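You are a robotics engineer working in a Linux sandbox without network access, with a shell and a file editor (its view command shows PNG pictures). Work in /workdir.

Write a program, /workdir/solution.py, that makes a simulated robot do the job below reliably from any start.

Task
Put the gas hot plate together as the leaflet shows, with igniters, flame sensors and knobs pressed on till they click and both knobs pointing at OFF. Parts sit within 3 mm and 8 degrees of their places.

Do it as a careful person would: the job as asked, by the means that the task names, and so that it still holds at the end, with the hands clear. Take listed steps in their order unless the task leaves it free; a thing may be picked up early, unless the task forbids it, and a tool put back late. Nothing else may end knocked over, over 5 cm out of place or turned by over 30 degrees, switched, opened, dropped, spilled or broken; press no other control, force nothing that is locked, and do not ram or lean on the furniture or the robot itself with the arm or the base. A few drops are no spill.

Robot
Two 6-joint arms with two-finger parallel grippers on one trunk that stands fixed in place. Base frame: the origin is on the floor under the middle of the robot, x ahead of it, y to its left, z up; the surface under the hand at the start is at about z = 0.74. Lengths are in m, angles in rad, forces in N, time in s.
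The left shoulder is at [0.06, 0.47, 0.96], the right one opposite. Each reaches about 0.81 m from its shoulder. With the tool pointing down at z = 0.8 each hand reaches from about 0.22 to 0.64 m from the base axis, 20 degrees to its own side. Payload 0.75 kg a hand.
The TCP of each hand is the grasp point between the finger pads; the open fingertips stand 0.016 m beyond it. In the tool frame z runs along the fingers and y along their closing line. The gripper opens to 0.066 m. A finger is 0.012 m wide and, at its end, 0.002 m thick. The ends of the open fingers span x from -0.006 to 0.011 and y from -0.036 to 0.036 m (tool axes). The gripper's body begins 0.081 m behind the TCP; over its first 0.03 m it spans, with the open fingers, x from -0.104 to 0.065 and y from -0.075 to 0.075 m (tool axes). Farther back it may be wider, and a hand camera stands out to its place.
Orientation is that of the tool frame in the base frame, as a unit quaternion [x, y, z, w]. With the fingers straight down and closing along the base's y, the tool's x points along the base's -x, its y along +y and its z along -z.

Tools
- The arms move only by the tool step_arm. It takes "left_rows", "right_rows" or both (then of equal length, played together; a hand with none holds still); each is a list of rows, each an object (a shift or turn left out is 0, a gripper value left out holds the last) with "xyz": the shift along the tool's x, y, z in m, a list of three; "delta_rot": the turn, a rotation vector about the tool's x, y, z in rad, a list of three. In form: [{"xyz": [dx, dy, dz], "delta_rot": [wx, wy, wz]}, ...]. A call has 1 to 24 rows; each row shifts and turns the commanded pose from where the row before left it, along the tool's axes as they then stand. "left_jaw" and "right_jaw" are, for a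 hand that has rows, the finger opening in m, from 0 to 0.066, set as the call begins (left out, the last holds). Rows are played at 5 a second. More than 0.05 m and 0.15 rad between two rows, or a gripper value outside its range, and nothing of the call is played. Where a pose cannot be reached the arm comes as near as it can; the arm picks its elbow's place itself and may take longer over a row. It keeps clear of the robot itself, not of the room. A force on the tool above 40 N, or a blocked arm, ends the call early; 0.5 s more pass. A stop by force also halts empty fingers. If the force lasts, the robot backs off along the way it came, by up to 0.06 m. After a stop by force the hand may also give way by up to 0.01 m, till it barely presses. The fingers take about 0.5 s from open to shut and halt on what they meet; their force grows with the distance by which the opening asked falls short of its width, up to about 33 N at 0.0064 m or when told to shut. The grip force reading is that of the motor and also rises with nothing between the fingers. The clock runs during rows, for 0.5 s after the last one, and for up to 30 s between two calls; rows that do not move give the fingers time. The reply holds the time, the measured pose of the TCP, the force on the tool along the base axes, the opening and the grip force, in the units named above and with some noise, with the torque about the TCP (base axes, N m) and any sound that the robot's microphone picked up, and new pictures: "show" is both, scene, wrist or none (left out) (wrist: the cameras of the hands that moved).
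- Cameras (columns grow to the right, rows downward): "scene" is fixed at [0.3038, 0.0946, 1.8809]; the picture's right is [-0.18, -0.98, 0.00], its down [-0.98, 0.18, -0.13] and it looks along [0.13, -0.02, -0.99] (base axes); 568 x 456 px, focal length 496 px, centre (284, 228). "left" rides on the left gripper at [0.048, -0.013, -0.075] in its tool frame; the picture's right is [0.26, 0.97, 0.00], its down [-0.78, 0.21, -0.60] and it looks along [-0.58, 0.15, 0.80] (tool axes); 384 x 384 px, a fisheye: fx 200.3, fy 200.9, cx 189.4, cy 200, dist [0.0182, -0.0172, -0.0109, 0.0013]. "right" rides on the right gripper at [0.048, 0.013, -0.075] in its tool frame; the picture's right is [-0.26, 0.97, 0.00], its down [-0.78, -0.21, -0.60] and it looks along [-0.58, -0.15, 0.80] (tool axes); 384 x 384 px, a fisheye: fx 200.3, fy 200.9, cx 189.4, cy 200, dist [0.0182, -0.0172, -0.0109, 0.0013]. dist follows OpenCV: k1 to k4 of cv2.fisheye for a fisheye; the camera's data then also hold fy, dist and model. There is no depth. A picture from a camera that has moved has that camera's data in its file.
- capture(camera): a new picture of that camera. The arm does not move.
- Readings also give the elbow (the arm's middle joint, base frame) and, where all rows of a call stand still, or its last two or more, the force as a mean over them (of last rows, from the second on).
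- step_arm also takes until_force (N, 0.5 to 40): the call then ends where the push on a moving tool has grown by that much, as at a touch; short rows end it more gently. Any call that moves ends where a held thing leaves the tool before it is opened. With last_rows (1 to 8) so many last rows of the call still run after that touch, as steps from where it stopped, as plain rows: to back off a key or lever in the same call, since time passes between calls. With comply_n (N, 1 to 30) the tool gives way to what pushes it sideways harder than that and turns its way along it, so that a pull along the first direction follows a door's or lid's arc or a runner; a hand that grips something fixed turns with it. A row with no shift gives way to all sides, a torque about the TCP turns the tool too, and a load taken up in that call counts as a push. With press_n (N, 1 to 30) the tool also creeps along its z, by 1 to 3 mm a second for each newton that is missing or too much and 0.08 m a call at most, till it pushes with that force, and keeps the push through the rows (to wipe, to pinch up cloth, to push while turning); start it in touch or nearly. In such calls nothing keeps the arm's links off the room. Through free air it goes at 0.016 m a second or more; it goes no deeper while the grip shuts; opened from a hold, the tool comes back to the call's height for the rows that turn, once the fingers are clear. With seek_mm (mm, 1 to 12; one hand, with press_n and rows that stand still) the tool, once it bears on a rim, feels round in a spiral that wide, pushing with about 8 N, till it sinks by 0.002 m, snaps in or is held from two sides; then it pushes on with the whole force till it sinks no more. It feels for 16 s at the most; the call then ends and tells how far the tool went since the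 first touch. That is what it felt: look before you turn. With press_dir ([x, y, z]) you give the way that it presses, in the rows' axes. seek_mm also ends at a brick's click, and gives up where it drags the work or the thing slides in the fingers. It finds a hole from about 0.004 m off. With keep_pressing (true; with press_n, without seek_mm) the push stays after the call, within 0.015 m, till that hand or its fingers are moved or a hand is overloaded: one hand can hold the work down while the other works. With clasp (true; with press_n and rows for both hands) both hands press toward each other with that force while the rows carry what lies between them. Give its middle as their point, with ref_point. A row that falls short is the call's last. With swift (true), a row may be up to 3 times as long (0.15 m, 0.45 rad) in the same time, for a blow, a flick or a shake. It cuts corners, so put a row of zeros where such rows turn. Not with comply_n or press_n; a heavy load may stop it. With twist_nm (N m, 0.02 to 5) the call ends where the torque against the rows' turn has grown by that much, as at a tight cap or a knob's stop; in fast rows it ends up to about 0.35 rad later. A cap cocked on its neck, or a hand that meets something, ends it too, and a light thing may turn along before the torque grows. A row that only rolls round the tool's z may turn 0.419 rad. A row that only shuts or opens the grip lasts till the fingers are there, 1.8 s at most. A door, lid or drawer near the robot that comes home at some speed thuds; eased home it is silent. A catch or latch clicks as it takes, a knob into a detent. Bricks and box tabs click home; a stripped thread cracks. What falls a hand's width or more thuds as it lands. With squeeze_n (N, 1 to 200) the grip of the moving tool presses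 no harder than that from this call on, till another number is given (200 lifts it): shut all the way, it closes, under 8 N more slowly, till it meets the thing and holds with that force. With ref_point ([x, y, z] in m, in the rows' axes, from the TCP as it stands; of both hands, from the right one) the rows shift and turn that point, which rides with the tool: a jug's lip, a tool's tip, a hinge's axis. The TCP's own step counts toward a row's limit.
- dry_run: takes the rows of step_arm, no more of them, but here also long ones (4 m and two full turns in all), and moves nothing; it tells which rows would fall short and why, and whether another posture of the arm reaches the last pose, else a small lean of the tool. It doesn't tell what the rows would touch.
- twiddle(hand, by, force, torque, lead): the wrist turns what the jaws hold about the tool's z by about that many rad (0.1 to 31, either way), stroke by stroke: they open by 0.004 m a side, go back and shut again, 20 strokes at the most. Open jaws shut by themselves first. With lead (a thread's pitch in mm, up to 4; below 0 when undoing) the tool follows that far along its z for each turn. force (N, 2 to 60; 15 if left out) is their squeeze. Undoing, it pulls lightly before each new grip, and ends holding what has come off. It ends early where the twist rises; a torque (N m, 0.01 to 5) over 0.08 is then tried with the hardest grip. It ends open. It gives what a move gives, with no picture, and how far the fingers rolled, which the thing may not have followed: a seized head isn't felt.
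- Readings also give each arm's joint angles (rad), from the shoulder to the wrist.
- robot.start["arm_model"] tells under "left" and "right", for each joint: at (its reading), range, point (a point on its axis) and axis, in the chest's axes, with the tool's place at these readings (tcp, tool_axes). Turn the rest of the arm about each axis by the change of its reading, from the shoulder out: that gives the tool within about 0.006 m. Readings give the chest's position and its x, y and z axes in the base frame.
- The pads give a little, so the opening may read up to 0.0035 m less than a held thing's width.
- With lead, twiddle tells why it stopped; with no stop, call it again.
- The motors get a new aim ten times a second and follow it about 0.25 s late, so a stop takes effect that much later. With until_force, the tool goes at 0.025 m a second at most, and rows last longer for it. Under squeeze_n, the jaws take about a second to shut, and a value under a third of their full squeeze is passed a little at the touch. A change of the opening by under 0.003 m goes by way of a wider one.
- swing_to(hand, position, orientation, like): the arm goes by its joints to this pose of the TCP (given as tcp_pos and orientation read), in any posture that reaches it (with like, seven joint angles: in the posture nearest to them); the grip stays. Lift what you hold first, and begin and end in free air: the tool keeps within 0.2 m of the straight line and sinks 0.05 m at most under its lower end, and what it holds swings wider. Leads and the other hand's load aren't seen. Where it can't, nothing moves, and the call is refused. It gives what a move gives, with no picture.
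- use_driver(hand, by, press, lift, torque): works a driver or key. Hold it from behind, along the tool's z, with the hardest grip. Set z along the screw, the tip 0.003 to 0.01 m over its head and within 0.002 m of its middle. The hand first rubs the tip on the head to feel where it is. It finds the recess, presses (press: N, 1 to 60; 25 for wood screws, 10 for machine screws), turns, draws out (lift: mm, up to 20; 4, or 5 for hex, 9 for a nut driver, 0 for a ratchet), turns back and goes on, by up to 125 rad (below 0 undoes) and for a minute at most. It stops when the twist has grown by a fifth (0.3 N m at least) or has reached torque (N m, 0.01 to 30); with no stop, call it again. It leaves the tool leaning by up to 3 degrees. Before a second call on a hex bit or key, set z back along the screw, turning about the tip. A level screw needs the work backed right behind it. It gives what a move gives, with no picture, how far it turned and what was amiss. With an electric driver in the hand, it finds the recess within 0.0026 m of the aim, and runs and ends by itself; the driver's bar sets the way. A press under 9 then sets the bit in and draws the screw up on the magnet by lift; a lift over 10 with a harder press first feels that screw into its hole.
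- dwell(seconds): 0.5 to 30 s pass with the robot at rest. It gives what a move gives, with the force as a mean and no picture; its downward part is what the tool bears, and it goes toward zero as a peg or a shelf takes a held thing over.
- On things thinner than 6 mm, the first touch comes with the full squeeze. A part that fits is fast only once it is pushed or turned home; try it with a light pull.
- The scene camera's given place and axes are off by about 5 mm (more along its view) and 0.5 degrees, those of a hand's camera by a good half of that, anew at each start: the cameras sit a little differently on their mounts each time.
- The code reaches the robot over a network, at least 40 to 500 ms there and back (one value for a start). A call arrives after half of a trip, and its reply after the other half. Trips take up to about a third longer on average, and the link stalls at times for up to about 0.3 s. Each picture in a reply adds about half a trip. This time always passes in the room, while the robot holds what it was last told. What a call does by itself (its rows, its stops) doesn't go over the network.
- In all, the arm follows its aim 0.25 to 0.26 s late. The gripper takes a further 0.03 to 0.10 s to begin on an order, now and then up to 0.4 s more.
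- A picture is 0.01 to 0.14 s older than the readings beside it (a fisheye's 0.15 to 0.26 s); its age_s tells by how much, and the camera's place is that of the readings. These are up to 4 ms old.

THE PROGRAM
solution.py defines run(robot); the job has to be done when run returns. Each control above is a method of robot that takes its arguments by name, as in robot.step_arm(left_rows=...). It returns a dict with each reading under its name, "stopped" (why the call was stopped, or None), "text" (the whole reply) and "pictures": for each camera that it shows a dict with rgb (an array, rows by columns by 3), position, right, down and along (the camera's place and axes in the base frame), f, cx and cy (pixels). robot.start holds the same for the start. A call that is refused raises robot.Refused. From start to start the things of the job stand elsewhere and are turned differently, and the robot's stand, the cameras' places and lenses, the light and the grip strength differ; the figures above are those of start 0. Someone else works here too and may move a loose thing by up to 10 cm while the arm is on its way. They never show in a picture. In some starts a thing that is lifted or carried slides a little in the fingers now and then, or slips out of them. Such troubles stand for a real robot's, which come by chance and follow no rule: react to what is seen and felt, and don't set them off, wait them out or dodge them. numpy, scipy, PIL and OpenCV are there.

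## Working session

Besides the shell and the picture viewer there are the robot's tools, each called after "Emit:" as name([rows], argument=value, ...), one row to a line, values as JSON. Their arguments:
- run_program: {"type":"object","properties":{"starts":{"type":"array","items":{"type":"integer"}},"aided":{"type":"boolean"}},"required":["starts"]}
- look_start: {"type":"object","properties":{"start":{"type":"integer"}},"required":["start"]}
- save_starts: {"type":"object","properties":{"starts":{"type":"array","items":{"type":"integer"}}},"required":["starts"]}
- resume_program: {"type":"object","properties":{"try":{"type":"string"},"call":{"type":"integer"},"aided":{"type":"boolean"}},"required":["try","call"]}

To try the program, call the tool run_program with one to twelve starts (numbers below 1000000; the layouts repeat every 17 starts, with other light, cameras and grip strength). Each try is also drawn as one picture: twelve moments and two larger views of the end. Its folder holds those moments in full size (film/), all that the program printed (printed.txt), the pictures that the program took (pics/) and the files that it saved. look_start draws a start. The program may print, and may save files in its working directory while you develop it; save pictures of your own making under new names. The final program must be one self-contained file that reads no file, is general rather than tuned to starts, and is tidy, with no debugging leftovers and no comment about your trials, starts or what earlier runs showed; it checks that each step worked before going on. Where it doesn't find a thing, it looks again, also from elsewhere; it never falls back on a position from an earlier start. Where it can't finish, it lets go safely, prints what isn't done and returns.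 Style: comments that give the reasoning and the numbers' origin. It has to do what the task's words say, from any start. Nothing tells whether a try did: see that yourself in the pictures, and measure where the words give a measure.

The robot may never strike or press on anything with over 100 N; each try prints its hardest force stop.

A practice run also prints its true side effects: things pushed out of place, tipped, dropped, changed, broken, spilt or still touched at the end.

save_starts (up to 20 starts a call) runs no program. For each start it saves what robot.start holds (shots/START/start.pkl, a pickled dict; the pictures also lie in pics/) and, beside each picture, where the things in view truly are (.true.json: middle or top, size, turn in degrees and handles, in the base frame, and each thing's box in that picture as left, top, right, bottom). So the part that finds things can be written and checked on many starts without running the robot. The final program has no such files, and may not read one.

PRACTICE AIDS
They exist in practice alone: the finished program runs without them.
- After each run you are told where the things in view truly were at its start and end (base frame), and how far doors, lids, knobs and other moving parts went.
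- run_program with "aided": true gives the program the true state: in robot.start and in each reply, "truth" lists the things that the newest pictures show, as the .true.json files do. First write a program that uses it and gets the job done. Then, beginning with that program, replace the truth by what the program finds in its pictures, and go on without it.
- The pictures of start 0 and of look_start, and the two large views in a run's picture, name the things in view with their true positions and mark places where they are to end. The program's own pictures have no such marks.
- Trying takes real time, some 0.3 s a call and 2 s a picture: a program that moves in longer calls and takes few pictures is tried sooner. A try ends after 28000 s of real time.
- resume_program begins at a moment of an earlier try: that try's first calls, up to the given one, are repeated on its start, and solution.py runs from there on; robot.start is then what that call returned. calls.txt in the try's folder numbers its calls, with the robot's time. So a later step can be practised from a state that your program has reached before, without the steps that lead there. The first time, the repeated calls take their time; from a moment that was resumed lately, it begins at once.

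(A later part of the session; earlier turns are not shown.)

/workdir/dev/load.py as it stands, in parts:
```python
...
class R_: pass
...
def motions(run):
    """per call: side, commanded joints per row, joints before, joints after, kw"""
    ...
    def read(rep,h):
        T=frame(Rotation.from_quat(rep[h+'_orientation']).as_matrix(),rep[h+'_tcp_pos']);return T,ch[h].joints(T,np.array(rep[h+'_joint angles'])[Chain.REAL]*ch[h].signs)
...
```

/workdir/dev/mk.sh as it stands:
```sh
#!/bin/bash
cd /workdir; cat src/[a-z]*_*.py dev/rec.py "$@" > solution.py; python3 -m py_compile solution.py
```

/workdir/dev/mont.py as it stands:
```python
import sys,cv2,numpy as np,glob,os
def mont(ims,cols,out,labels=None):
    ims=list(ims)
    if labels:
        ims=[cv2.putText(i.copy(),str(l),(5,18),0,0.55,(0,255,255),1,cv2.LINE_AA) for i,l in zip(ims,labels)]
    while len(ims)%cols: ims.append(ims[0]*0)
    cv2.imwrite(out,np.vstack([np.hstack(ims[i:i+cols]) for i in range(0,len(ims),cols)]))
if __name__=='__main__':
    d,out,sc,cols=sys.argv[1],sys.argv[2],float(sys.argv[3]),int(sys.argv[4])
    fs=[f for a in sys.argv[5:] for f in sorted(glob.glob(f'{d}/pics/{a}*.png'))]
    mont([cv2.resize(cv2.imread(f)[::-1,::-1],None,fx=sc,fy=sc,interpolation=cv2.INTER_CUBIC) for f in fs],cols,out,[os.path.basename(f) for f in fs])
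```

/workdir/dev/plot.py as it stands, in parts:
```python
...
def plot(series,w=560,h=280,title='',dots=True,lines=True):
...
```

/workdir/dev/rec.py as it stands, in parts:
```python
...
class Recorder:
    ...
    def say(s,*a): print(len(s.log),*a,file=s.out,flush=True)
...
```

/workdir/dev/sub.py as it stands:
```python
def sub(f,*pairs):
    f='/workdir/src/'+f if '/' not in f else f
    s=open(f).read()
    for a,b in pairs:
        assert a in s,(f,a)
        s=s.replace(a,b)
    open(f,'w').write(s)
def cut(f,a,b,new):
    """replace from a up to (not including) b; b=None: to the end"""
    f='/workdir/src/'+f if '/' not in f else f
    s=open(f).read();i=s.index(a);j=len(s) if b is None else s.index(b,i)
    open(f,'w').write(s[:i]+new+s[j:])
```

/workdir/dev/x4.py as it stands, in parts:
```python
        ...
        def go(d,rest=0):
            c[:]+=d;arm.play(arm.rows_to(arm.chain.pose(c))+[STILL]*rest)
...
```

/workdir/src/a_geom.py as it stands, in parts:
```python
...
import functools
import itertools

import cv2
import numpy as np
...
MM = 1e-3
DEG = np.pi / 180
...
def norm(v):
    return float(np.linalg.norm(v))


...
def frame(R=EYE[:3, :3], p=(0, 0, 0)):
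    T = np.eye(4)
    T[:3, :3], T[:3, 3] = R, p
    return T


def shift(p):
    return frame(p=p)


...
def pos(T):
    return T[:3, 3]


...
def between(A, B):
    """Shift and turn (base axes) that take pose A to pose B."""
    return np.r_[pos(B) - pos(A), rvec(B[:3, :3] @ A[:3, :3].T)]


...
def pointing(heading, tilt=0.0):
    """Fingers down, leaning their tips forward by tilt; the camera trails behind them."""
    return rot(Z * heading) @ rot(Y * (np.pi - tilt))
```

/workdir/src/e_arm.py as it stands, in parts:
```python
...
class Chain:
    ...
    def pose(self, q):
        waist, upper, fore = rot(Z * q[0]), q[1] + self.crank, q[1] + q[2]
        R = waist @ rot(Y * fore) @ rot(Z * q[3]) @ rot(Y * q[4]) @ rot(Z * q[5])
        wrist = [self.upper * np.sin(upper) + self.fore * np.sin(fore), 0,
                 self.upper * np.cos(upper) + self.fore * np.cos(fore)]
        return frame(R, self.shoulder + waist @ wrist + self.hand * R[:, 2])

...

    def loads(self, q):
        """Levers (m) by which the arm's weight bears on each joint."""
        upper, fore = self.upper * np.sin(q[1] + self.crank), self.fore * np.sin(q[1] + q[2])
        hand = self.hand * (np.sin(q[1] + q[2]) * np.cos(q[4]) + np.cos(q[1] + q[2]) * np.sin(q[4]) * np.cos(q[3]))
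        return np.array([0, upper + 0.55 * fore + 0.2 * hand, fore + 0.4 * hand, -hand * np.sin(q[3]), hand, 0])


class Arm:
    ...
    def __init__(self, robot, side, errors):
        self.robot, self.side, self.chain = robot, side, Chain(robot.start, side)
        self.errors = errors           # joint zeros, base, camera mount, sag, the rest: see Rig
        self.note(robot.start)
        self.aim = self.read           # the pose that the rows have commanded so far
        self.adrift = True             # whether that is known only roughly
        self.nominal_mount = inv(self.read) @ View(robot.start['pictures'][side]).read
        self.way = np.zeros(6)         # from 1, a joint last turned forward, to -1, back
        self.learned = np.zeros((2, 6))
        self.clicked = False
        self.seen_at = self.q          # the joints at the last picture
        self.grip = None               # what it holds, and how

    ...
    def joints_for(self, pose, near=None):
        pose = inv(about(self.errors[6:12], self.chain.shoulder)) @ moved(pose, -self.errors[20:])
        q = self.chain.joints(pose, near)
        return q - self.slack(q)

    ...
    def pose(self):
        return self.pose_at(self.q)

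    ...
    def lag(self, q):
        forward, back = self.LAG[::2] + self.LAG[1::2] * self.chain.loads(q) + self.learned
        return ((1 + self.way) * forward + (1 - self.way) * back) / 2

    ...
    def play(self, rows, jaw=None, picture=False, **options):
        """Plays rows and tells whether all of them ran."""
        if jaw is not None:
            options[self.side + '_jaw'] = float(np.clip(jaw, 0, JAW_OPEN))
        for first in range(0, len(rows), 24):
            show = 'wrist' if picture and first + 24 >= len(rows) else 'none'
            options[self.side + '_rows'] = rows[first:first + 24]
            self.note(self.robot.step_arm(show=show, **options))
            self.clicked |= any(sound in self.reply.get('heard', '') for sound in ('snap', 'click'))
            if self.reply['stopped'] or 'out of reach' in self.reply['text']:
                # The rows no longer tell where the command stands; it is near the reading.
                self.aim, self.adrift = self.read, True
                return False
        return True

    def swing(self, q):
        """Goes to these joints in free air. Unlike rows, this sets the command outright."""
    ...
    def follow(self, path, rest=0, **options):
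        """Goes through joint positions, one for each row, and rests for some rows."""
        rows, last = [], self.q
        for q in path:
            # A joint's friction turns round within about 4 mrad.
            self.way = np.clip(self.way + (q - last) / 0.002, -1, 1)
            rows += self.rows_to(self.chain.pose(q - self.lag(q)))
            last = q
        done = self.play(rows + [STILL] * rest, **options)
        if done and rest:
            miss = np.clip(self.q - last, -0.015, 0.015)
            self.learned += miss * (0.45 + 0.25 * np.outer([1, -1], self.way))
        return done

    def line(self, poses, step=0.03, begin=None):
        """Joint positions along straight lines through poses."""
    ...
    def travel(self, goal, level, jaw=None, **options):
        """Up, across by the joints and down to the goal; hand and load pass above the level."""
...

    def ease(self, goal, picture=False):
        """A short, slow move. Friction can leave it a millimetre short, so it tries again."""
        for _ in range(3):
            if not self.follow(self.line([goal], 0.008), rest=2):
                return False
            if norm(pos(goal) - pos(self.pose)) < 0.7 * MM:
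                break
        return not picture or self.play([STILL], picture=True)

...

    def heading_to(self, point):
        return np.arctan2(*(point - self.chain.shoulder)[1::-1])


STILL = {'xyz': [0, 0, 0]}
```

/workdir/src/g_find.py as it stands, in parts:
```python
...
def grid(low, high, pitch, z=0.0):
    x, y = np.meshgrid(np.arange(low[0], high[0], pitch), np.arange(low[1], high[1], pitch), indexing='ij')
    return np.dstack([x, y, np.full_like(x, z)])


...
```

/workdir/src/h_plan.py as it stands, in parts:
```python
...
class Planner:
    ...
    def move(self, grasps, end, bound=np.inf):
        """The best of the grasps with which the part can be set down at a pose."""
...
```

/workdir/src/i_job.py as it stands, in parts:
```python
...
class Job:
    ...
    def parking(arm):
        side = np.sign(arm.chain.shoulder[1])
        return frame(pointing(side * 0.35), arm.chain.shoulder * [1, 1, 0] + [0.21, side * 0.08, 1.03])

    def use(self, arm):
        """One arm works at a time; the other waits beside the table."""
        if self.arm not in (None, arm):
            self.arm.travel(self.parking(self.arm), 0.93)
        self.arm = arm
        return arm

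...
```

```bash
cd /workdir; cat > /tmp/a.py <<'E'
exec(open('/workdir/dev/load.py').read())
np.set_printoptions(precision=1,suppress=True,linewidth=200)
M=motions('014')
L=[m for m in M if m[1]=='right']
c0=L[1][2][-1]
for i,h,C,q0,q1,rep,ch in L[1:]:
    print(i,len(C)-1,(C[-1]-c0)*1e3,(q1-C[-1])*1e3,(pos(ch.pose(q1))-pos(ch.pose(C[-1])))*1e3)
E
python3 /tmp/a.py | cut -c1-150 | head -90
```

```text
90 1 [0. 0. 0. 0. 0. 0.] [-0.9 10.5 -6.2 -8.7 -1.5  0.2] [ 2.2 -0.9 -4. ]
91 1 [ 0.  0.  0.  0.  0. -0.] [-1.3 12.4 -2.5 -1.9  3.5 -0.2] [-0.  -1.5 -6.6]
92 1 [ 0.  0.  0. -0.  0. -0.] [-1.6 13.9 -5.1 -1.   6.3 -0.7] [-0.  -1.5 -6.8]
93 1 [ 0.  0.  0. -0.  0. -0.] [-1.5 14.3 -5.4 -1.1  6.3 -0.6] [-0.  -1.4 -6.9]
94 1 [1. 1. 1. 2. 2. 2.] [-1.7 13.2 -1.5 -4.5  2.  -1.4] [ 0.3 -2.  -7.4]
95 1 [2. 2. 2. 4. 4. 4.] [-1.5 11.2  6.2 -4.5 -3.8 -7. ] [-0.3 -2.5 -8.6]
96 1 [3. 3. 3. 6. 6. 6.] [ 1.  11.3  5.  -8.3 -5.   6. ] [-0.4 -1.5 -8.1]
97 1 [4. 4. 4. 8. 8. 8.] [-0.  10.1  4.4 -7.   0.1  2.9] [-0.8 -2.3 -7.5]
98 1 [ 5.  5.  5. 10. 10. 10.] [-1.9 10.   2.8 -5.8 -1.  -1.1] [ 0.3 -2.5 -6.8]
99 1 [ 6.  6.  6. 12. 12. 12.] [-1.3  8.3  4.8 -2.9  1.5 -2.7] [-0.9 -2.5 -6.6]
100 1 [ 7.  7.  7. 14. 14. 14.] [-1.4  9.2  0.2 -6.5  3.8 -3.1] [ 0.1 -2.5 -5.7]
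101 1 [ 8.  8.  8. 16. 16. 16.] [-1.4 12.1 -1.5 -5.6  7.4  3.2] [-0.5 -2.7 -7. ]
102 1 [ 9.  9.  9. 18. 18. 18.] [-0.3 10.2  0.6 -8.3  3.4  4. ] [-0.3 -2.4 -6.4]
103 1 [10. 10. 10. 20. 20. 20.] [ 0.  12.1 -0.9 -5.3 10.1 -0.2] [-1.6 -2.5 -7.3]
104 1 [10. 10. 10. 20. 20. 20.] [ 0.1 13.   0.9 -1.1  1.2  1.8] [-1.2 -1.2 -8. ]
105 1 [10. 10. 10. 20. 20. 20.] [-0.1 12.5  2.8 -1.  -0.2  1.5] [-1.3 -1.4 -8.3]
106 1 [ 10. -20.   5.  20.  20.  20.] [-0.3 43.   6.7 -0.1  2.3  1.1] [ -4.2  -3.9 -27.6]
107 1 [  9. -22.   4.  18.  18.  18.] [ 0.3 44.2  1.   1.8 11.9  3.1] [ -5.   -3.6 -26.8]
108 1 [  8. -24.   3.  16.  16.  16.] [ 1.  44.5  3.3  0.3 11.4  4.2] [ -5.5  -3.8 -27.8]
109 1 [  7. -26.   2.  14.  14.  14.] [ 2.9 47.3  0.2 -3.9 14.4  9.4] [ -5.7  -3.4 -28.6]
110 1 [  6. -28.   1.  12.  12.  12.] [-0.4 47.3  3.9  2.4  6.2  4.7] [ -4.6  -3.6 -29.5]
111 1 [  5. -30.  -0.  10.  10.  10.] [ 1.4 48.7  1.5 -0.1 12.   2.9] [ -5.4  -3.5 -29.8]
112 1 [  4. -32.  -1.   8.   8.   8.] [ 0.1 50.4  1.6  1.7 13.4  2.7] [ -5.4  -4.1 -30.9]
113 1 [  3. -34.  -2.   6.   6.   6.] [-0.1 50.9  1.8  5.5  4.3  2. ] [ -4.4  -2.5 -30.9]
114 1 [  2. -36.  -3.   4.   4.   4.] [ 0.2 52.   3.2  5.7  5.8 -2.4] [ -5.   -2.8 -32.1]
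115 1 [  1. -38.  -4.   2.   2.   2.] [ 0.5 53.5  1.5 -2.6  8.6 -1.1] [ -4.3  -3.8 -32.7]
116 1 [  0. -40.  -5.  -0.  -0.   0.] [ 0.1 52.4  4.5  0.8  9.   1. ] [ -5.1  -4.  -33.2]
117 1 [ -1. -42.  -6.  -2.  -2.  -2.] [ 1.  51.3  4.1  1.8  7.1  2.7] [ -5.1  -3.  -32.3]
118 1 [ -2. -44.  -7.  -4.  -4.  -4.] [-0.3 51.4  2.6  4.9  9.2  1.9] [ -4.8  -3.2 -32. ]
119 1 [ -3. -46.  -8.  -6.  -6.  -6.] [ 1.1 52.8 -1.1 -4.7 11.9  6.2] [ -4.   -3.5 -31.8]
120 1 [ -4. -48.  -9.  -8.  -8.  -8.] [ 1.2 49.4  1.5 -1.9  2.2  8.1] [ -3.2  -2.1 -30.2]
121 1 [ -5. -50. -10. -10. -10. -10.] [ 2.3 51.2  1.7 -1.   6.   4.2] [ -4.3  -2.1 -31.6]
122 1 [ -6. -52. -11. -12. -12. -12.] [-0.4 51.8  2.8  2.5  9.6  0.1] [ -4.4  -3.4 -32.5]
123 1 [ -7. -54. -12. -14. -14. -14.] [ 0.5 52.   0.6 -2.6 10.3  2.2] [ -3.8  -3.3 -32. ]
124 1 [ -8. -56. -13. -16. -16. -16.] [ 0.3 50.5  0.2  1.5  5.7  6. ] [ -3.2  -2.1 -30.7]
125 1 [ -9. -58. -14. -18. -18. -18.] [ 0.1 52.4 -0.4  1.8 10.2  7.5] [ -3.8  -2.6 -32. ]
126 1 [-10. -60. -15. -20. -20. -20.] [ 1.  53.6 -0.1 -3.4 10.   3.1] [ -3.6  -2.9 -32.9]
127 1 [-10. -60. -15. -20. -20. -20.] [ 0.9 50.9  1.3 -2.9  6.9  2.7] [ -3.3  -2.6 -31.6]
128 1 [-10. -60. -15. -20. -20. -20.] [ 0.8 51.   0.2 -2.8  8.   2.6] [ -3.2  -2.6 -31.3]
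129 1 [-10. -30. -10. -20. -20. -20.] [-1.4 22.  -5.5  3.8 10.  -2. ] [ -1.3  -1.3 -11.9]
130 1 [ -9. -28.  -9. -18. -18. -18.] [-2.7 19.7 -0.1  2.1  8.5 -3.9] [ -1.4  -2.8 -12.3]
131 1 [ -8. -26.  -8. -16. -16. -16.] [-3.7 17.8 -0.9  0.1  6.2 -5.9] [ -0.2  -3.  -10.7]
132 1 [ -7. -24.  -7. -14. -14. -14.] [-3.8 15.8 -0.2  1.8  2.9 -1.9] [ 0.1 -2.5 -9.5]
133 1 [ -6. -22.  -6. -12. -12. -12.] [-2.6 14.2 -1.6 -3.4  6.1 -2.4] [ 0.1 -2.7 -8.3]
134 1 [ -5. -20.  -5. -10. -10. -10.] [-1.5 12.2 -0.9 -6.1  2.3 -2.1] [ 0.5 -2.1 -7.1]
135 1 [ -4. -18.  -4.  -8.  -8.  -8.] [-1.9 13.6 -1.2 -4.6  7.4  2.3] [-0.3 -2.8 -8.2]
136 1 [ -3. -16.  -3.  -6.  -6.  -6.] [-1.8 12.1 -2.6 -8.6  7.7  4.1] [ 0.4 -3.  -6.8]
137 1 [ -2. -14.  -2.  -4.  -4.  -4.] [-3.3 10.5 -2.2 -1.4  2.9  0. ] [ 0.9 -2.1 -5.6]
138 1 [ -1. -12.  -1.  -2.  -2.  -2.] [-2.2  8.2  2.8 -1.7  0.9  0.1] [-0.1 -2.2 -5.9]
139 1 [  0. -10.  -0.  -0.   0.   0.] [-3.7  8.5  0.6 -0.8  3.5 -5.3] [ 0.4 -2.7 -5.5]
140 1 [ 1. -8.  1.  2.  2.  2.] [-4.2 11.7 -0.2  1.6  7.4 -5.9] [-0.3 -3.1 -7.2]
141 1 [ 2. -6.  2.  4.  4.  4.] [-5.4 10.4 -2.   1.   2.9 -8.6] [ 1.3 -2.8 -5.6]
142 1 [ 3. -4.  3.  6.  6.  6.] [-5.2 10.2 -2.6  1.4  1.5 -4. ] [ 1.5 -2.4 -5.2]
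143 1 [ 4. -2.  4.  8.  8.  8.] [-3.7  8.1  0.2 -2.9 -1.6 -0.2] [ 1.5 -2.3 -4.8]
144 1 [ 5.  0.  5. 10. 10. 10.] [-4.5  7.7  4.5  0.8 -3.7 -6.1] [ 0.8 -2.6 -5.8]
145 1 [ 6.  2.  6. 12. 12. 12.] [-3.9  6.4  4.2  2.1 -4.2 -7.8] [ 0.6 -2.  -4.9]
146 1 [ 7.  4.  7. 14. 14. 14.] [-4.2  6.4  2.3  1.4 -3.8 -7.6] [ 1.2 -2.  -4.3]
147 1 [ 8.  6.  8. 16. 16. 16.] [-3.8  8.6 -0.4 -0.2  4.5 -9.4] [ 0.3 -2.6 -5.1]
148 1 [ 9.  8.  9. 18. 18. 18.] [-2.6  7.8 -0.7 -3.   2.1 -0.7] [ 0.7 -2.1 -4.5]
149 1 [10. 10. 10. 20. 20. 20.] [-3.6  7.6 -1.5 -0.8  3.  -1.7] [ 0.8 -2.2 -4.1]
150 2 [ -4. -60. -20.  -8.  -8.  -8.] [ 1.  56.6  7.  -1.  12.7  1.5] [ -5.7  -4.2 -37.2]
151 1 [ -4. -60. -20.  -8.  -8.  -8.] [-0.6 53.2  9.3  0.1  9.4 -0.5] [ -5.   -4.6 -35.8]
152 9 [ -4. -60. -20.  -8.  -8.  -8.] [-0.8 50.  10.3 -0.1  5.1 -1.3] [ -4.3  -4.2 -34. ]
153 2 [10. 10. 10. 20. 20. 20.] [-4.7  3.8 -1.2 -2.4  1.1 -6.6] [ 1.9 -2.5 -1.9]
154 1 [10. 10. 10. 20. 20. 20.] [-4.5  5.9 -2.3 -1.   3.6 -5. ] [ 1.4 -2.5 -2.9]
155 9 [10. 10. 10. 20. 20. 20.] [-3.3  6.6 -0.5 -2.3  3.7 -5.2] [ 0.6 -2.5 -3.9]
156 2 [ -4. -60. -20.  -8.  -8.  -8.] [-2.1 48.8 12.9  4.8 10.7  0.8] [ -5.6  -5.2 -34.5]
157 1 [ -4. -60. -20.  -8.  -8.  -8.] [-2.2 47.1 12.5  5.5  8.1 -0.2] [ -5.1  -4.7 -33.2]
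158 9 [ -4. -60. -20.  -8.  -8.  -8.] [-2.8 43.1 13.9  5.4  4.5 -0.8] [ -4.4  -4.6 -31.1]
159 2 [10. 10. 10. 20. 20. 20.] [-0.7  5.  -5.  -4.4  1.5 -1.8] [ 1.2 -0.5 -1.4]
160 1 [10. 10. 10. 20. 20. 20.] [-1.4  5.4 -3.2 -0.4  2.4 -4. ] [ 0.5 -0.7 -2.2]
161 9 [10. 10. 10. 20. 20. 20.] [-0.9  7.5 -2.5 -2.2  6.5 -2.9] [-0.4 -1.5 -3.9]
162 2 [ -4. -60. -20.  -8.  -8.  -8.] [ 1.5 56.1  4.3  3.3  9.9  2.4] [ -5.4  -2.6 -35.8]
163 1 [ -4. -60. -20.  -8.  -8.  -8.] [ 2.2 55.5  2.3 -1.6  7.6  4.9] [ -4.4  -2.3 -34.6]
164 9 [ -4. -60. -20.  -8.  -8.  -8.] [ 1.9 53.6  1.5 -0.9  5.6  3.6] [ -3.8  -1.9 -33.1]
165 2 [10. 10. 10. 20. 20. 20.] [-3.1  5.9  1.2 -4.8 -2.8 -4.3] [ 1.5 -2.2 -3.8]
166 1 [10. 10. 10. 20. 20. 20.] [-1.7  6.6  3.6 -5.6 -1.6 -2.7] [ 0.3 -2.3 -5.1]
167 9 [10. 10. 10. 20. 20. 20.] [-1.3  7.3  4.8 -4.7 -1.7 -2.7] [-0.2 -2.3 -5.9]
168 2 [ -4. -60. -20.  -8.  -8.  -8.] [-0.6 47.7 22.7  0.6  3.5  1.6] [ -6.5  -5.8 -36.9]
169 1 [ -4. -60. -20.  -8.  -8.  -8.] [ 0.7 47.3 20.8 -3.5  2.4  3.8] [ -6.   -5.3 -36. ]
170 9 [ -4. -60. -20.  -8.  -8.  -8.] [ 0.4 46.5 16.8 -3.   2.9  3.4] [ -5.2  -4.7 -34.1]
171 2 [10. 10. 10. 20. 20. 20.] [-3.6  6.7  1.3 -3.4 -6.2 -5.6] [ 2.  -1.9 -4.1]
172 1 [10. 10. 10. 20. 20. 20.] [-3.6  8.   4.7 -2.9 -4.7 -5.8] [ 0.9 -2.7 -6.1]
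173 9 [10. 10. 10. 20. 20. 20.] [-2.7  8.4  6.9 -4.1 -4.7 -6.5] [ 0.2 -2.9 -7.1]
```

```bash
cd /workdir; cat dev/sub.py; cat > /tmp/e.py <<'E'
exec(open('/workdir/dev/sub.py').read())
sub('src/e_arm.py',
("""    def loads(self, q):""","""    def slopes(self, q):
        \"\"\"How the tool shifts and turns with each joint, a column for each.\"\"\"
        return np.array([between(self.pose(q), self.pose(q + 1e-6 * joint)) for joint in np.eye(6)]).T / 1e-6

    def loads(self, q):"""),
("""        self.way = np.zeros(6)         # from 1, a joint last turned forward, to -1, back""",
 """        self.way = np.ones(6)          # 1 where a joint last turned forward, else -1"""),
("""        return ((1 + self.way) * forward + (1 - self.way) * back) / 2""","""        return np.where(self.way > 0, forward, back)"""),
("""            # A joint's friction turns round within about 4 mrad.
            self.way = np.clip(self.way + (q - last) / 0.002, -1, 1)""",
"""            self.way = np.where(np.abs(q - last) > 0.0005, np.sign(q - last), self.way)"""),
("""            self.clicked |= any(sound in self.reply.get('heard', '') for sound in ('snap', 'click'))""",
"""            for sound in re.findall('snap|click|pop', self.reply.get('heard', '')):
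                self.clicked = sound != 'pop'"""))
cut('src/e_arm.py','    def ease(self','    def heading_to','''    def creep(self, goal, step):
        """Joint positions for a short move. The shoulder's friction is worth 25 mm of command,
        so it isn't turned back for a trifle: the other joints stand in for it."""
        q = self.joints_for(goal, self.q)
        back = self.q[1] - q[1]
        if 0 < back < 0.012:
            slopes = self.chain.slopes(q) / np.array([0.3 * MM, 0.3 * MM, MM, DEG, DEG, DEG])[:, None]
            q += back * np.insert(np.linalg.lstsq(np.delete(slopes, 1, 1), -slopes[:, 1], rcond=None)[0], 1, 1)
        return list(np.linspace(self.q, q, 2 + int(norm(pos(goal) - pos(self.pose)) / step))[1:])

    def ease(self, goal, picture=False):
        """A short, slow move. Each one scatters by about half a millimetre, so it tries again."""
        for _ in range(4):
            if not self.follow(self.creep(goal, 0.008), rest=2):
                return False
            if norm((pos(goal) - pos(self.pose)) * [1, 1, 0.5]) < 0.8 * MM:
                break
        return not picture or self.play([STILL], picture=True)

    def press(self, goal, force):
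        """Sinks to the goal, aims so far beyond it that the soft joints push with the force,
        and takes the push back, so that the hand stays put when it lets go."""
        path = self.creep(goal, 0.003)
        give = -self.chain.slopes(path[-1])[2] / self.STIFFNESS
        forces = [*np.arange(2, force, 2), force, force, force]
        self.follow(path + [path[-1] + newtons * give for newtons in forces])
        return self.follow([self.q] * 3, picture=True)

''')
sub('src/a_geom.py',("import itertools\n","import itertools\nimport re\n"))
E
python3 /tmp/e.py; grep -h -i "heard" runs/013*/trace.txt | head; cat > dev/x5.py <<'E'
def main(robot):
    job=Job(robot);rig=job.rig;R=np.random.default_rng(1)
    for arm in rig.arms.values(): arm.swing(arm.joints_for(job.parking(arm)))
    for arm in rig.arms.values():
        job.use(arm)
        for k in range(8):
            p=np.array([R.uniform(.42,.58),R.uniform(.05,.3)*np.sign(arm.chain.shoulder[1]),.90]);G=frame(pointing(arm.heading_to(p)+R.uniform(-.5,.5),R.uniform(.2,.5)),p)
            arm.travel(shift(Z*.02)@G,.92,rest=2)
            G=shift([*R.normal(0,.0015,2),0])@G;arm.ease(G)
            G=shift([*R.normal(0,.0008,2),0])@G;arm.ease(G)
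            arm.follow(arm.creep(shift(-Z*.005)@G,.003));robot.say('  down5',between(shift(-Z*.005)@G,arm.pose)[:3]*1e3)
            arm.follow(arm.creep(shift(-Z*.011)@G,.003));robot.say('  down11',between(shift(-Z*.011)@G,arm.pose)[:3]*1e3)
E
dev/mk.sh dev/x5.py
```

```text
def sub(f,*pairs):
    f='/workdir/src/'+f if '/' not in f else f
    s=open(f).read()
    for a,b in pairs:
        assert a in s,(f,a)
        s=s.replace(a,b)
    open(f,'w').write(s)
def cut(f,a,b,new):
    """replace from a up to (not including) b; b=None: to the end"""
    f='/workdir/src/'+f if '/' not in f else f
    s=open(f).read();i=s.index(a);j=len(s) if b is None else s.index(b,i)
    open(f,'w').write(s[:i]+new+s[j:])
40   ! heard: snap
41   ! heard: pop
42   ! heard: snap
43   ! heard: pop
69   ! heard: snap
70   ! heard: pop
71   ! heard: snap
72   ! heard: pop
90   ! heard: snap
91   ! heard: pop
```

Emit:
run_program(starts=[2])

```text
start 2: the program ran to its end; ended at 208 s after 114 calls; force stops 0; side effects: none; picture: runs/015_start2/film.png
truly, at the start (base frame, m): chrome drip ring middle [0.331, 0.245, 0.759], turned 92.0 degrees; large burner head middle [0.363, 0.135, 0.764], turned -5.0 degrees; large burner cap middle [0.357, -0.102, 0.759], turned 41.0 degrees; iron grate middle [0.53, 0.246, 0.779], turned -90.0 degrees; chrome drip ring middle [0.36, -0.32, 0.759], turned -90.0 degrees; small burner head middle [0.34, -0.2, 0.764], turned -90.0 degrees; small burner cap middle [0.311, 0.031, 0.759], turned 167.0 degrees; iron grate middle [0.612, -0.361, 0.779], turned -169.0 degrees; white igniter middle [0.384, 0.024, 0.766], turned 172.0 degrees; copper flame sensor middle [0.421, 0.302, 0.766], turned -62.0 degrees; burner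 knob middle [0.321, 0.358, 0.763], turned -27.0 degrees; white igniter middle [0.293, -0.1, 0.766], turned 26.0 degrees; copper flame sensor middle [0.482, -0.441, 0.766], turned -63.0 degrees; burner knob middle [0.319, -0.433, 0.763], turned -30.0 degrees; hot plate case middle [0.505, -0.04, 0.791], turned -90.0 degrees; hot plate job board middle [0.45, -0.04, 0.748], turned -90.0 degrees
truly, at the end (base frame, m): chrome drip ring middle [0.331, 0.245, 0.759], turned 92.0 degrees; large burner head middle [0.363, 0.135, 0.764], turned -5.0 degrees; large burner cap middle [0.357, -0.102, 0.759], turned 41.0 degrees; iron grate middle [0.53, 0.246, 0.779], turned -90.0 degrees; chrome drip ring middle [0.36, -0.32, 0.759], turned -90.0 degrees; small burner head middle [0.34, -0.2, 0.764], turned -90.0 degrees; small burner cap middle [0.311, 0.031, 0.759], turned 167.0 degrees; iron grate middle [0.612, -0.361, 0.779], turned -169.0 degrees; white igniter middle [0.384, 0.024, 0.766], turned 172.0 degrees; copper flame sensor middle [0.421, 0.302, 0.766], turned -62.0 degrees; burner knob middle [0.321, 0.358, 0.763], turned -27.0 degrees; white igniter middle [0.293, -0.1, 0.766], turned 26.0 degrees; copper flame sensor middle [0.482, -0.441, 0.766], turned -63.0 degrees; burner knob middle [0.319, -0.433, 0.763], turned -30.0 degrees; hot plate case middle [0.505, -0.04, 0.791], turned -90.0 degrees; hot plate job board middle [0.45, -0.04, 0.748], turned -90.0 degrees
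```

```bash
cd /workdir; cat runs/015*/trace.txt | tr -s ' ' | paste - - - - - | cut -c1-230
```

```text
3 travel left True [-0.1 -1.1 1.6]	4 ease 1 True [-0.1 0. -0.4]	6 ease 2 True [ 0.1 0.4 -1.1]	7 down5 [1.7 0.3 1.6]	8 down11 [0.3 0.9 1.3]
9 travel left True [1.6 0.2 0.1]	11 ease 2 True [ 0.1 -0.3 -0.1]	12 ease 1 True [ 0.3 -0.3 -0.5]	13 down5 [ 0.2 -1.5 1.7]	14 down11 [ 0.5 -0.5 2.3]
15 travel left True [ 0.8 -0.2 1.2]	19 ease 4 True [-1. 0.3 -1.5]	23 ease 4 True [-0.8 0.8 -1.3]	24 down5 [2.2 0.2 2.9]	25 down11 [ 0.8 -0.8 2.3]
26 travel left True [ 0.5 -0.2 1.6]	28 ease 2 True [0.4 0.6 0.2]	30 ease 2 True [-0.5 0.5 -0.4]	31 down5 [ 0.7 -0.2 -0.1]	32 down11 [ 0.8 -0.6 0.7]
33 travel left True [ 1.4 -0.8 0.3]	34 ease 1 True [-0.3 -0.2 -0.4]	35 ease 1 True [-0. -0.6 -0.2]	36 down5 [0.2 0. 0.8]	37 down11 [-1.1 -0.4 1.1]
38 travel left True [-1.1 0.5 -0.7]	39 ease 1 True [-0.4 0.3 -0.2]	40 ease 1 True [ 0.1 0. -0.6]	41 down5 [ 0.7 -0.7 1.6]	42 down11 [ 0.8 -1.1 1.8]
43 travel left True [ 1.2 -0.5 2.1]	46 ease 3 True [ 0.1 -0.2 -0.5]	47 ease 1 True [ 0.1 -0.1 -0.3]	48 down5 [ 0.9 -1.1 0.8]	49 down11 [ 0.8 -1.1 0.8]
50 travel left True [ 1. -0.9 1.8]	51 ease 1 True [ 0.7 0.2 -0. ]	55 ease 4 True [-1.3 0.5 -2.7]	56 down5 [ 1.2 -0.7 1.5]	57 down11 [ 1.5 -0.4 4.4]
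58 travel left True [1.6 0.2 2.8]	59 travel right True [ 0.7 -1. 1.3]	60 ease 1 True [-0.4 0.5 0.5]	63 ease 3 True [-0. -0.3 -1.3]	64 down5 [1.4 0.4 0.8]
65 down11 [0.8 0.5 0.5]	66 travel right True [1.6 0.6 1.2]	68 ease 2 True [0.6 0.1 0.6]	69 ease 1 True [-0. 0.3 -0.2]	70 down5 [-0.6 0.3 0.9]
71 down11 [-0.6 -0. -0. ]	72 travel right True [-1.2 -0.2 1.2]	73 ease 1 True [-0.1 0.2 -0.7]	74 ease 1 True [ 0.2 0.7 -0.6]	75 down5 [1.6 0.5 1.3]
76 down11 [ 1. -0.1 0.4]	77 travel right True [-0.2 -0.2 0.5]	81 ease 4 True [0.3 0.9 0.4]	83 ease 2 True [ 0.3 -0.2 -0.3]	84 down5 [1.2 0.5 1.2]
85 down11 [ 2.1 -1. 3.5]	86 travel right True [ 1.5 -0.7 3.5]	88 ease 2 True [-0.5 -0.1 -0.6]	89 ease 1 True [ 0.2 -0.2 -0.4]	90 down5 [-0.1 -0.3 -0.2]
91 down11 [0.7 0.2 1.7]	92 travel right True [-1. -1.9 1.8]	96 ease 4 True [ 0.2 -0.1 -0.8]	98 ease 2 True [-0.5 0.6 -0. ]	99 down5 [1.4 2.3 2.4]
100 down11 [1.7 1.6 3.6]	101 travel right True [0.9 1.6 3.3]	102 ease 1 True [0.4 0.1 0. ]	104 ease 2 True [ 0.1 0.7 -0.1]	105 down5 [-0.5 0.4 0.3]
106 down11 [-0.2 -0.7 0.7]	107 travel right True [-0.3 -1.1 1.4]	111 ease 4 True [-0.5 -0.7 -1.8]	112 ease 1 True [ 0.6 -0.5 0.1]	113 down5 [0.5 0.6 1.5]
114 down11 [1. 1.7 2.3]	114 end cpu 1			
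```

```bash
cd /workdir; cat > /tmp/a.py <<'E'
exec(open('/workdir/dev/load.py').read())
import matplotlib;matplotlib.use('Agg');import matplotlib.pyplot as P
M=motions('015')+motions('013')
f,ax=P.subplots(2,3,figsize=(16,9))
for j,a in enumerate(ax.flat):
    x=[];y=[];c=[]
    for m0,m1 in zip(M,M[1:]):
        if m0[1]!=m1[1] or m1[0]!=m0[0]+1: continue
        dc=m1[2][-1]-m0[2][-1];dq=m1[4]-m0[4]
        if np.abs(dq).max()>0.04 or np.abs(dc).max()<1e-6 or abs(m1[5][m1[1]+'_grip_force'])>3: continue
        prev=m0[2][-1]-m0[2][0]
        x.append(dc[j]*1e3);y.append(dq[j]*1e3);c.append('r' if prev[j]>0 else 'b')
    a.scatter(x,y,c=c,s=12);a.plot([-30,30],[-30,30],'k',lw=.5);a.grid();a.set_xlim(-35,35);a.set_ylim(-25,25);a.set_title('joint %d dq vs dc (red: last was forward)'%j)
P.tight_layout();P.savefig('/tmp/p.png',dpi=75)
E
python3 /tmp/a.py
```

```text
Traceback (most recent call last):
  File "/tmp/a.py", line 2, in <module>
    import matplotlib;matplotlib.use('Agg');import matplotlib.pyplot as P
    ^^^^^^^^^^^^^^^^^
ModuleNotFoundError: No module named 'matplotlib'
```

View /tmp/p.png

```text
The path /tmp/p.png does not exist. Please provide a valid path.
```

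```bash
cd /workdir; cat dev/plot.py; cat > /tmp/a.py <<'E'
exec(open('/workdir/dev/load.py').read())
M=motions('015')+motions('013')
ims=[]
for j in range(6):
    im=np.full((400,560,3),255,np.uint8)
    for g in range(-30,31,10):
        cv2.line(im,(280+g*8,0),(280+g*8,399),(220,)*3 if g else (0,)*3);cv2.line(im,(0,200-g*8),(559,200-g*8),(220,)*3 if g else (0,)*3)
    cv2.line(im,(80,400),(480,0),(0,160,0))
    for m0,m1 in zip(M,M[1:]):
        if m0[1]!=m1[1] or m1[0]!=m0[0]+1: continue
        dc=m1[2][-1]-m0[2][-1];dq=m1[4]-m0[4]
        if np.abs(dq).max()>0.04 or np.abs(dc).max()<1e-6 or abs(m1[5][m1[1]+'_grip_force'])>3: continue
        prev=m0[2][-1]-m0[2][0]
        cv2.circle(im,(int(280+dc[j]*8e3),int(200-dq[j]*8e3)),3,(0,0,255) if prev[j]>0 else (255,0,0),-1)
    cv2.putText(im,'joint %d'%j,(10,20),0,.7,(0,0,0));ims.append(im)
cv2.imwrite('/tmp/p.png',np.vstack([np.hstack(ims[:3]),np.hstack(ims[3:])]))
E
python3 /tmp/a.py
```

```text
import cv2,numpy as np
COL=[(0,0,220),(0,150,0),(220,0,0),(0,140,220),(180,0,180),(150,150,0),(0,0,0)]
def plot(series,w=560,h=280,title='',dots=True,lines=True):
    im=np.full((h,w,3),255,np.uint8)
    X=np.concatenate([s[0] for s in series]);Y=np.concatenate([s[1] for s in series])
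    x0,x1,y0,y1=X.min(),X.max()+1e-9,Y.min(),Y.max()+1e-9
    f=lambda x,y:(int(45+(x-x0)/(x1-x0)*(w-55)),int(h-20-(y-y0)/(y1-y0)*(h-40)))
    for v in np.linspace(y0,y1,5):
        cv2.line(im,f(x0,v),f(x1,v),(225,225,225));cv2.putText(im,f'{v:.3g}',(0,f(x0,v)[1]),0,0.38,(0,0,0),1,cv2.LINE_AA)
    for v in np.linspace(x0,x1,5): cv2.putText(im,f'{v:.3g}',(f(v,y0)[0]-12,h-5),0,0.38,(0,0,0),1,cv2.LINE_AA)
    for k,(x,y) in enumerate(series):
        p=[f(a,b) for a,b in zip(x,y)]
        if lines:
            for a,b in zip(p,p[1:]): cv2.line(im,a,b,COL[k%7],1,cv2.LINE_AA)
        if dots:
            for a in p: cv2.circle(im,a,2,COL[k%7],-1)
    cv2.putText(im,title,(50,14),0,0.45,(0,0,0),1,cv2.LINE_AA)
    return im
```

View /tmp/p.png

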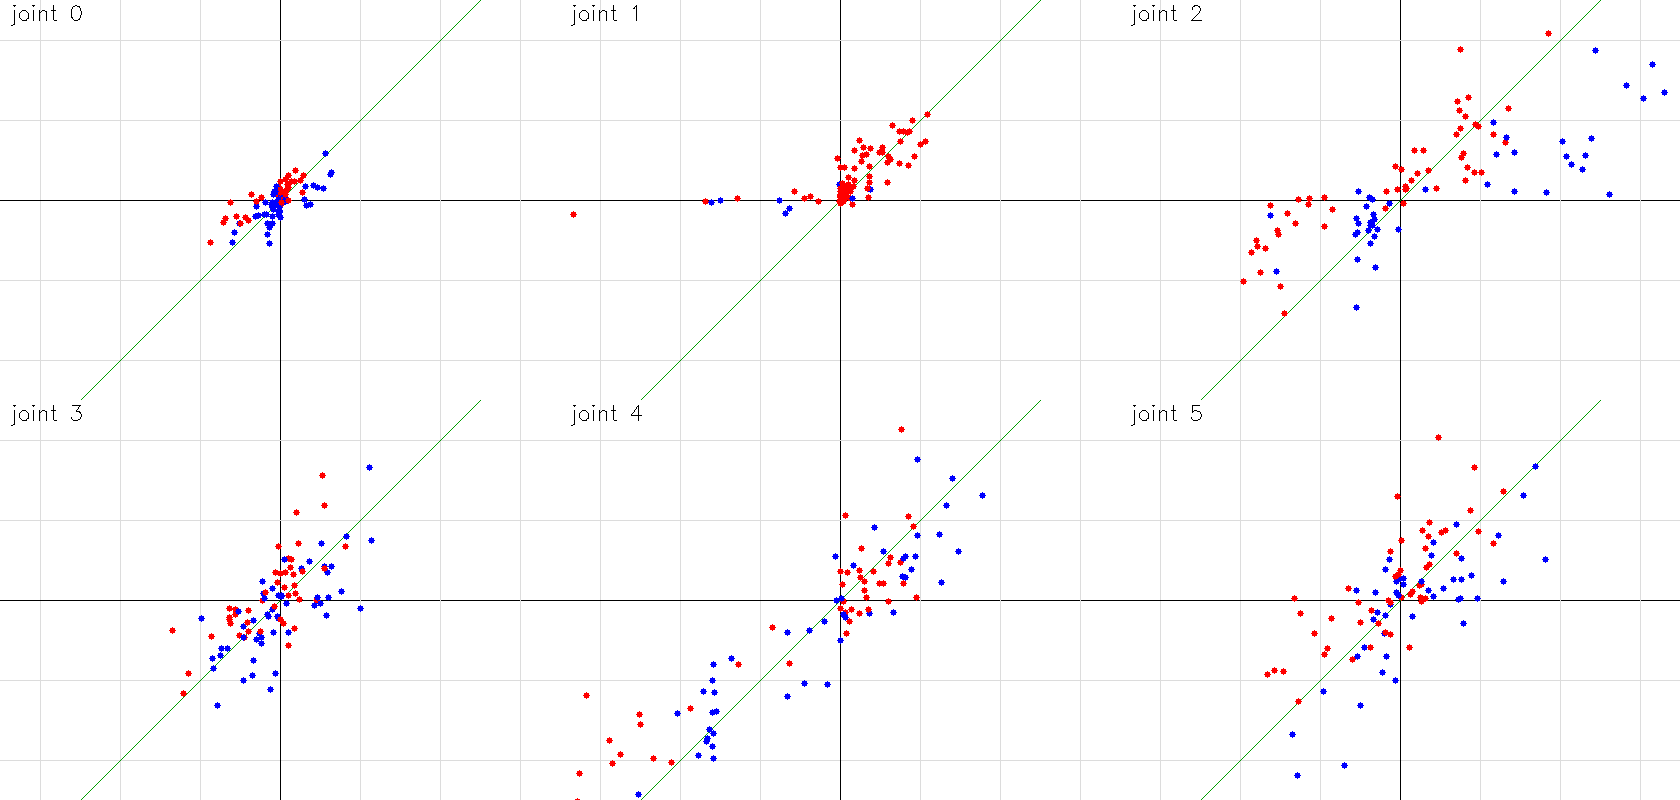

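```bash
cd /workdir; sed -n '/mount drip/,$p' runs/013*/trace.txt | tr -s ' ' | cut -c1-170 | head -70; ls runs/013*/pics | tail -12; cat dev/tools.py | head -30
```

```text
129 === mount drip ring 95 cpu 52 clock 331.4
129 route drip ring left tilt 0 1.0 q [-0.4 0.4 2.1 -0.3 0.6 0.3]
130 travel right True [1.1 0.3 0.5]
131 travel left True [-0. -0.7 2. ]
131 look@131 - 0.87 
131 spot drip ring q0.85 m79 lean 1 [-0.1 -1.2 -2.7 -5.7 0.7 -0.1]
135 ease 4 True [-0.3 0.2 -1.3]
135 look@135 - 0.83 
138 ease 3 True [-0. 0.3 -0.3]
140 look@140 - 0.73 grip [-4.7 0.5 0.1 0.4 -0. -3.4] n1 q0.49 w1.8
141 travel left True [-1.1 1.5 -3.3]
141 look@141 0.54 - grip [-4.5 0.8 0.9 0.9 0.9 -3.9] n2 q0.51 w1.8 miss [-1.5 1.3 51.1 -0.2 1.4 0. ]
145 ease 4 True [ 0.7 -0.8 2.6]
145 look@145 0.60 - grip [-4.4 0.9 1.3 1.3 1.5 -4.1] n3 q0.52 w1.8 miss [ 0.8 -0.7 39.6 -0. 0.4 0. ]
148 ease 3 True [ 0.1 -0.1 0. ]
148 look@148 0.58 - grip [-4.5 1. 1.7 1.7 2.5 -4.1] n4 q0.55 w1.8 miss [-0.2 -0.1 38.4 -0.3 1. -0. ]
152 ease 4 True [-0.9 -0.3 -1.4]
152 look@152 0.61 - grip [-4.3 1. 1.9 1.9 2.9 -4.2] n5 q0.62 w1.8 miss [-0.6 -0.3 7.4 -0. 0.6 -0. ]
154 press 2 True [ 0.1 -1. 3. ] pushed [-1.4 0.9 -2.9] F [1.8, -2.1, 7.3] [5.8, -3.9, -2.9]
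154 look@154 0.58 - grip [-4.3 1. 2.3 2.2 3.4 -4.3] n6 q0.62 w1.8 miss [ 0.3 -1.2 3.2 -0.7 0.3 -0. ]
156 look@156 0.67 - 
156 inspect drip ring q0.80 [ 0. -1.8 2. 2.7 -0.7 0. ]
156 === mount drip ring -95 cpu 58 clock 390.8
156 route drip ring right tilt 0 2.0 q [ 0.1 0.4 2.2 0.4 0.6 -0.5]
157 travel left True [0.9 0.7 1.4]
158 travel right True [ 1.3 -0.2 1.7]
158 look@158 - 0.91 
158 spot drip ring q0.78 m66 lean 1 [-1.3 3.1 1.6 0.1 -0.6 0. ]
160 ease 2 True [-0.9 0.2 -0.6]
160 look@160 - 0.91 
163 ease 3 True [-0.1 -0.8 -0.3]
165 look@165 0.69 0.90 grip [-0.2 0.4 0.2 0.2 0.3 -0.4] n1 q0.38 w1.8
166 travel right True [-1.5 -2.7 -2.4]
166 look@166 0.52 - grip [ 1. -0.1 0.5 2.3 3.3 -1.4] n1 q0.43 w1.8 miss [-4.4 -4.5 49.4 -3.1 2. -0. ]
170 ease 4 True [-0.8 -0.6 -1.1]
170 look@170 0.57 - grip [ 1. -0.2 0.5 2.2 3.5 -1.4] n2 q0.41 w1.8 miss [-0.5 -0.5 36.7 0. 0.2 -0. ]
174 ease 4 True [1.3 0.7 1.6]
174 look@174 0.59 - grip [-0. -0.6 -4.9 2.4 4.4 -1.3] n1 q0.56 w1.8 miss [ 2.2 -1. 15.5 -0.3 0.7 0. ]
178 ease 4 True [-0.6 0.5 -0.6]
178 look@178 0.54 - grip [-0.2 -0.7 -5. 2.3 4.9 -1.3] n2 q0.51 w1.8 miss [-0.6 0.2 9. 0.2 0.5 -0. ]
180 press 2 True [1.4 0.4 6.3] pushed [ 0.1 0.2 -1.3] F [3.8, 1.0, 12.2] [-0.6, 1.3, -4.0]
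180 look@180 0.55 - grip [-0.2 -0.6 -5.2 2.3 5.1 -1.3] n3 q0.49 w1.8 miss [ 1.6 0.9 6.6 0.3 -0.1 -0. ]
180 MISHAP it caught on a rim
181 MISHAP it sits badly in the fingers
182 MISHAP it sits badly in the fingers
183 MISHAP it sits badly in the fingers
184 MISHAP the drip ring is not on
184 end cpu 63
198_right.json
198_right.png
199_right.json
199_right.png
204_right.json
204_right.png
208_right.json
208_right.png
212_right.json
212_right.png
215_right.json
215_right.png
import pickle,sys,time,os
sys.path.insert(0,'/workdir/dev')
from mont import mont
np.set_printoptions(precision=2, suppress=True, linewidth=200)
def draw(view,things,sc=3,im=None,col=(0,0,255),gap=3.0,others=()):
    if im is None: im=cv2.resize(view.rgb[:,:,::-1],None,fx=sc,fy=sc,interpolation=cv2.INTER_CUBIC)
    for shape,T in things:
        for u in Edges(view,shape,T,others,gap).uv: cv2.circle(im,tuple(np.rint(((u+.5)*sc-.5)*16).astype(int)),12,col,-1,cv2.LINE_AA,4)
    return im
def crop(im,view,p,half,sc):
    c=((view.project(np.array(p))+.5)*sc).astype(int);h=int(half*sc)
    im=cv2.copyMakeBorder(im,h,h,h,h,0);c=np.clip(c,0,np.array(im.shape[1::-1])-2*h)
    return np.ascontiguousarray(im[c[1]:c[1]+2*h,c[0]:c[0]+2*h][::-1,::-1])
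def model_pts(view,shape,pose):
    eye=at(inv(pose),pos(view.pose));P,Tn,N,_=map(np.concatenate,zip(*[r for s in shape for r in s.outline(eye,1.2*norm(eye-s.centre)/view.focal[0])]))
    return P,Tn,N
def resid(e,shape,pose):
    P,Tn,N=model_pts(e.view,shape,pose);v=e.view
    uv=v.project(at(pose,P));t=unit(v.project(at(pose,P+1e-5*Tn))-uv);n=t[:,::-1]*[1,-1]
    n=n*np.where(((v.project(at(pose,P+1e-5*N))-uv)*n).sum(1)<0,-1,1)[:,None]
    j=np.argmin(((e.points[:,None]-P[None])**2).sum(-1)+1e-4*(1-e.out@n.T),1)
    return ((e.found-uv[j])*n[j]).sum(1)
def ba(fn,g,free,items,poses,covs,spans=(3,2,1.5,1.5),sig=2.0,gap=2.0,p0=None):
    """items: (view,pose index,others); fn(g,view)->shape"""
    g=dict(g);g0=dict(g);poses=list(poses);p0=list(poses) if p0 is None else p0;n=len(free);m=len(poses)
    for span in spans:
        H=np.zeros((n+6*m,)*2);b=np.zeros(n+6*m);tot=0;cnt=0
        for a,k in enumerate(free): H[a,a]+=1/sig**2;b[a]+=(g0[k]-g[k])/sig**2
        for i in range(m):
            sl=slice(n+6*i,n+6*i+6);W=np.linalg.inv(covs[i] if isinstance(covs,list) else covs);H[sl,sl]+=W;b[sl]+=W@between(poses[i],p0[i])
```

```bash
cd /workdir; ls runs/013*/pics | head -8; head -c 600 runs/013*/pics/215_right.json; echo; head -5 runs/013*/calls.txt | cut -c1-150; tail -3 runs/013*/calls.txt | cut -c1-150; cat dev/mont.py
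```

```text
000_left.json
000_left.png
000_right.json
000_right.png
000_scene.json
000_scene.png
003_scene.json
003_scene.png
{"position": [0.4823, -0.215, 0.9037], "right": [-0.0058, 0.9512, 0.3083], "down": [0.7715, -0.1919, 0.6066], "along": [0.6362, 0.2414, -0.7327], "f": 200.3, "cx": 189.4, "cy": 200.0, "fy": 200.9, "dist": [0.0182, -0.0172, -0.0109, 0.0013], "model": "fisheye", "age_s": 0.211}
1 2.1 s swing_to
2 4.7 s swing_to
3 5.0 s capture
4 11.7 s step_arm
5 14.3 s step_arm
182 447.3 s step_arm
183 449.1 s step_arm
184 450.8 s step_arm
import sys,cv2,numpy as np,glob,os
def mont(ims,cols,out,labels=None):
    ims=list(ims)
    if labels:
        ims=[cv2.putText(i.copy(),str(l),(5,18),0,0.55,(0,255,255),1,cv2.LINE_AA) for i,l in zip(ims,labels)]
    while len(ims)%cols: ims.append(ims[0]*0)
    cv2.imwrite(out,np.vstack([np.hstack(ims[i:i+cols]) for i in range(0,len(ims),cols)]))
if __name__=='__main__':
    d,out,sc,cols=sys.argv[1],sys.argv[2],float(sys.argv[3]),int(sys.argv[4])
    fs=[f for a in sys.argv[5:] for f in sorted(glob.glob(f'{d}/pics/{a}*.png'))]
    mont([cv2.resize(cv2.imread(f)[::-1,::-1],None,fx=sc,fy=sc,interpolation=cv2.INTER_CUBIC) for f in fs],cols,out,[os.path.basename(f) for f in fs])
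```

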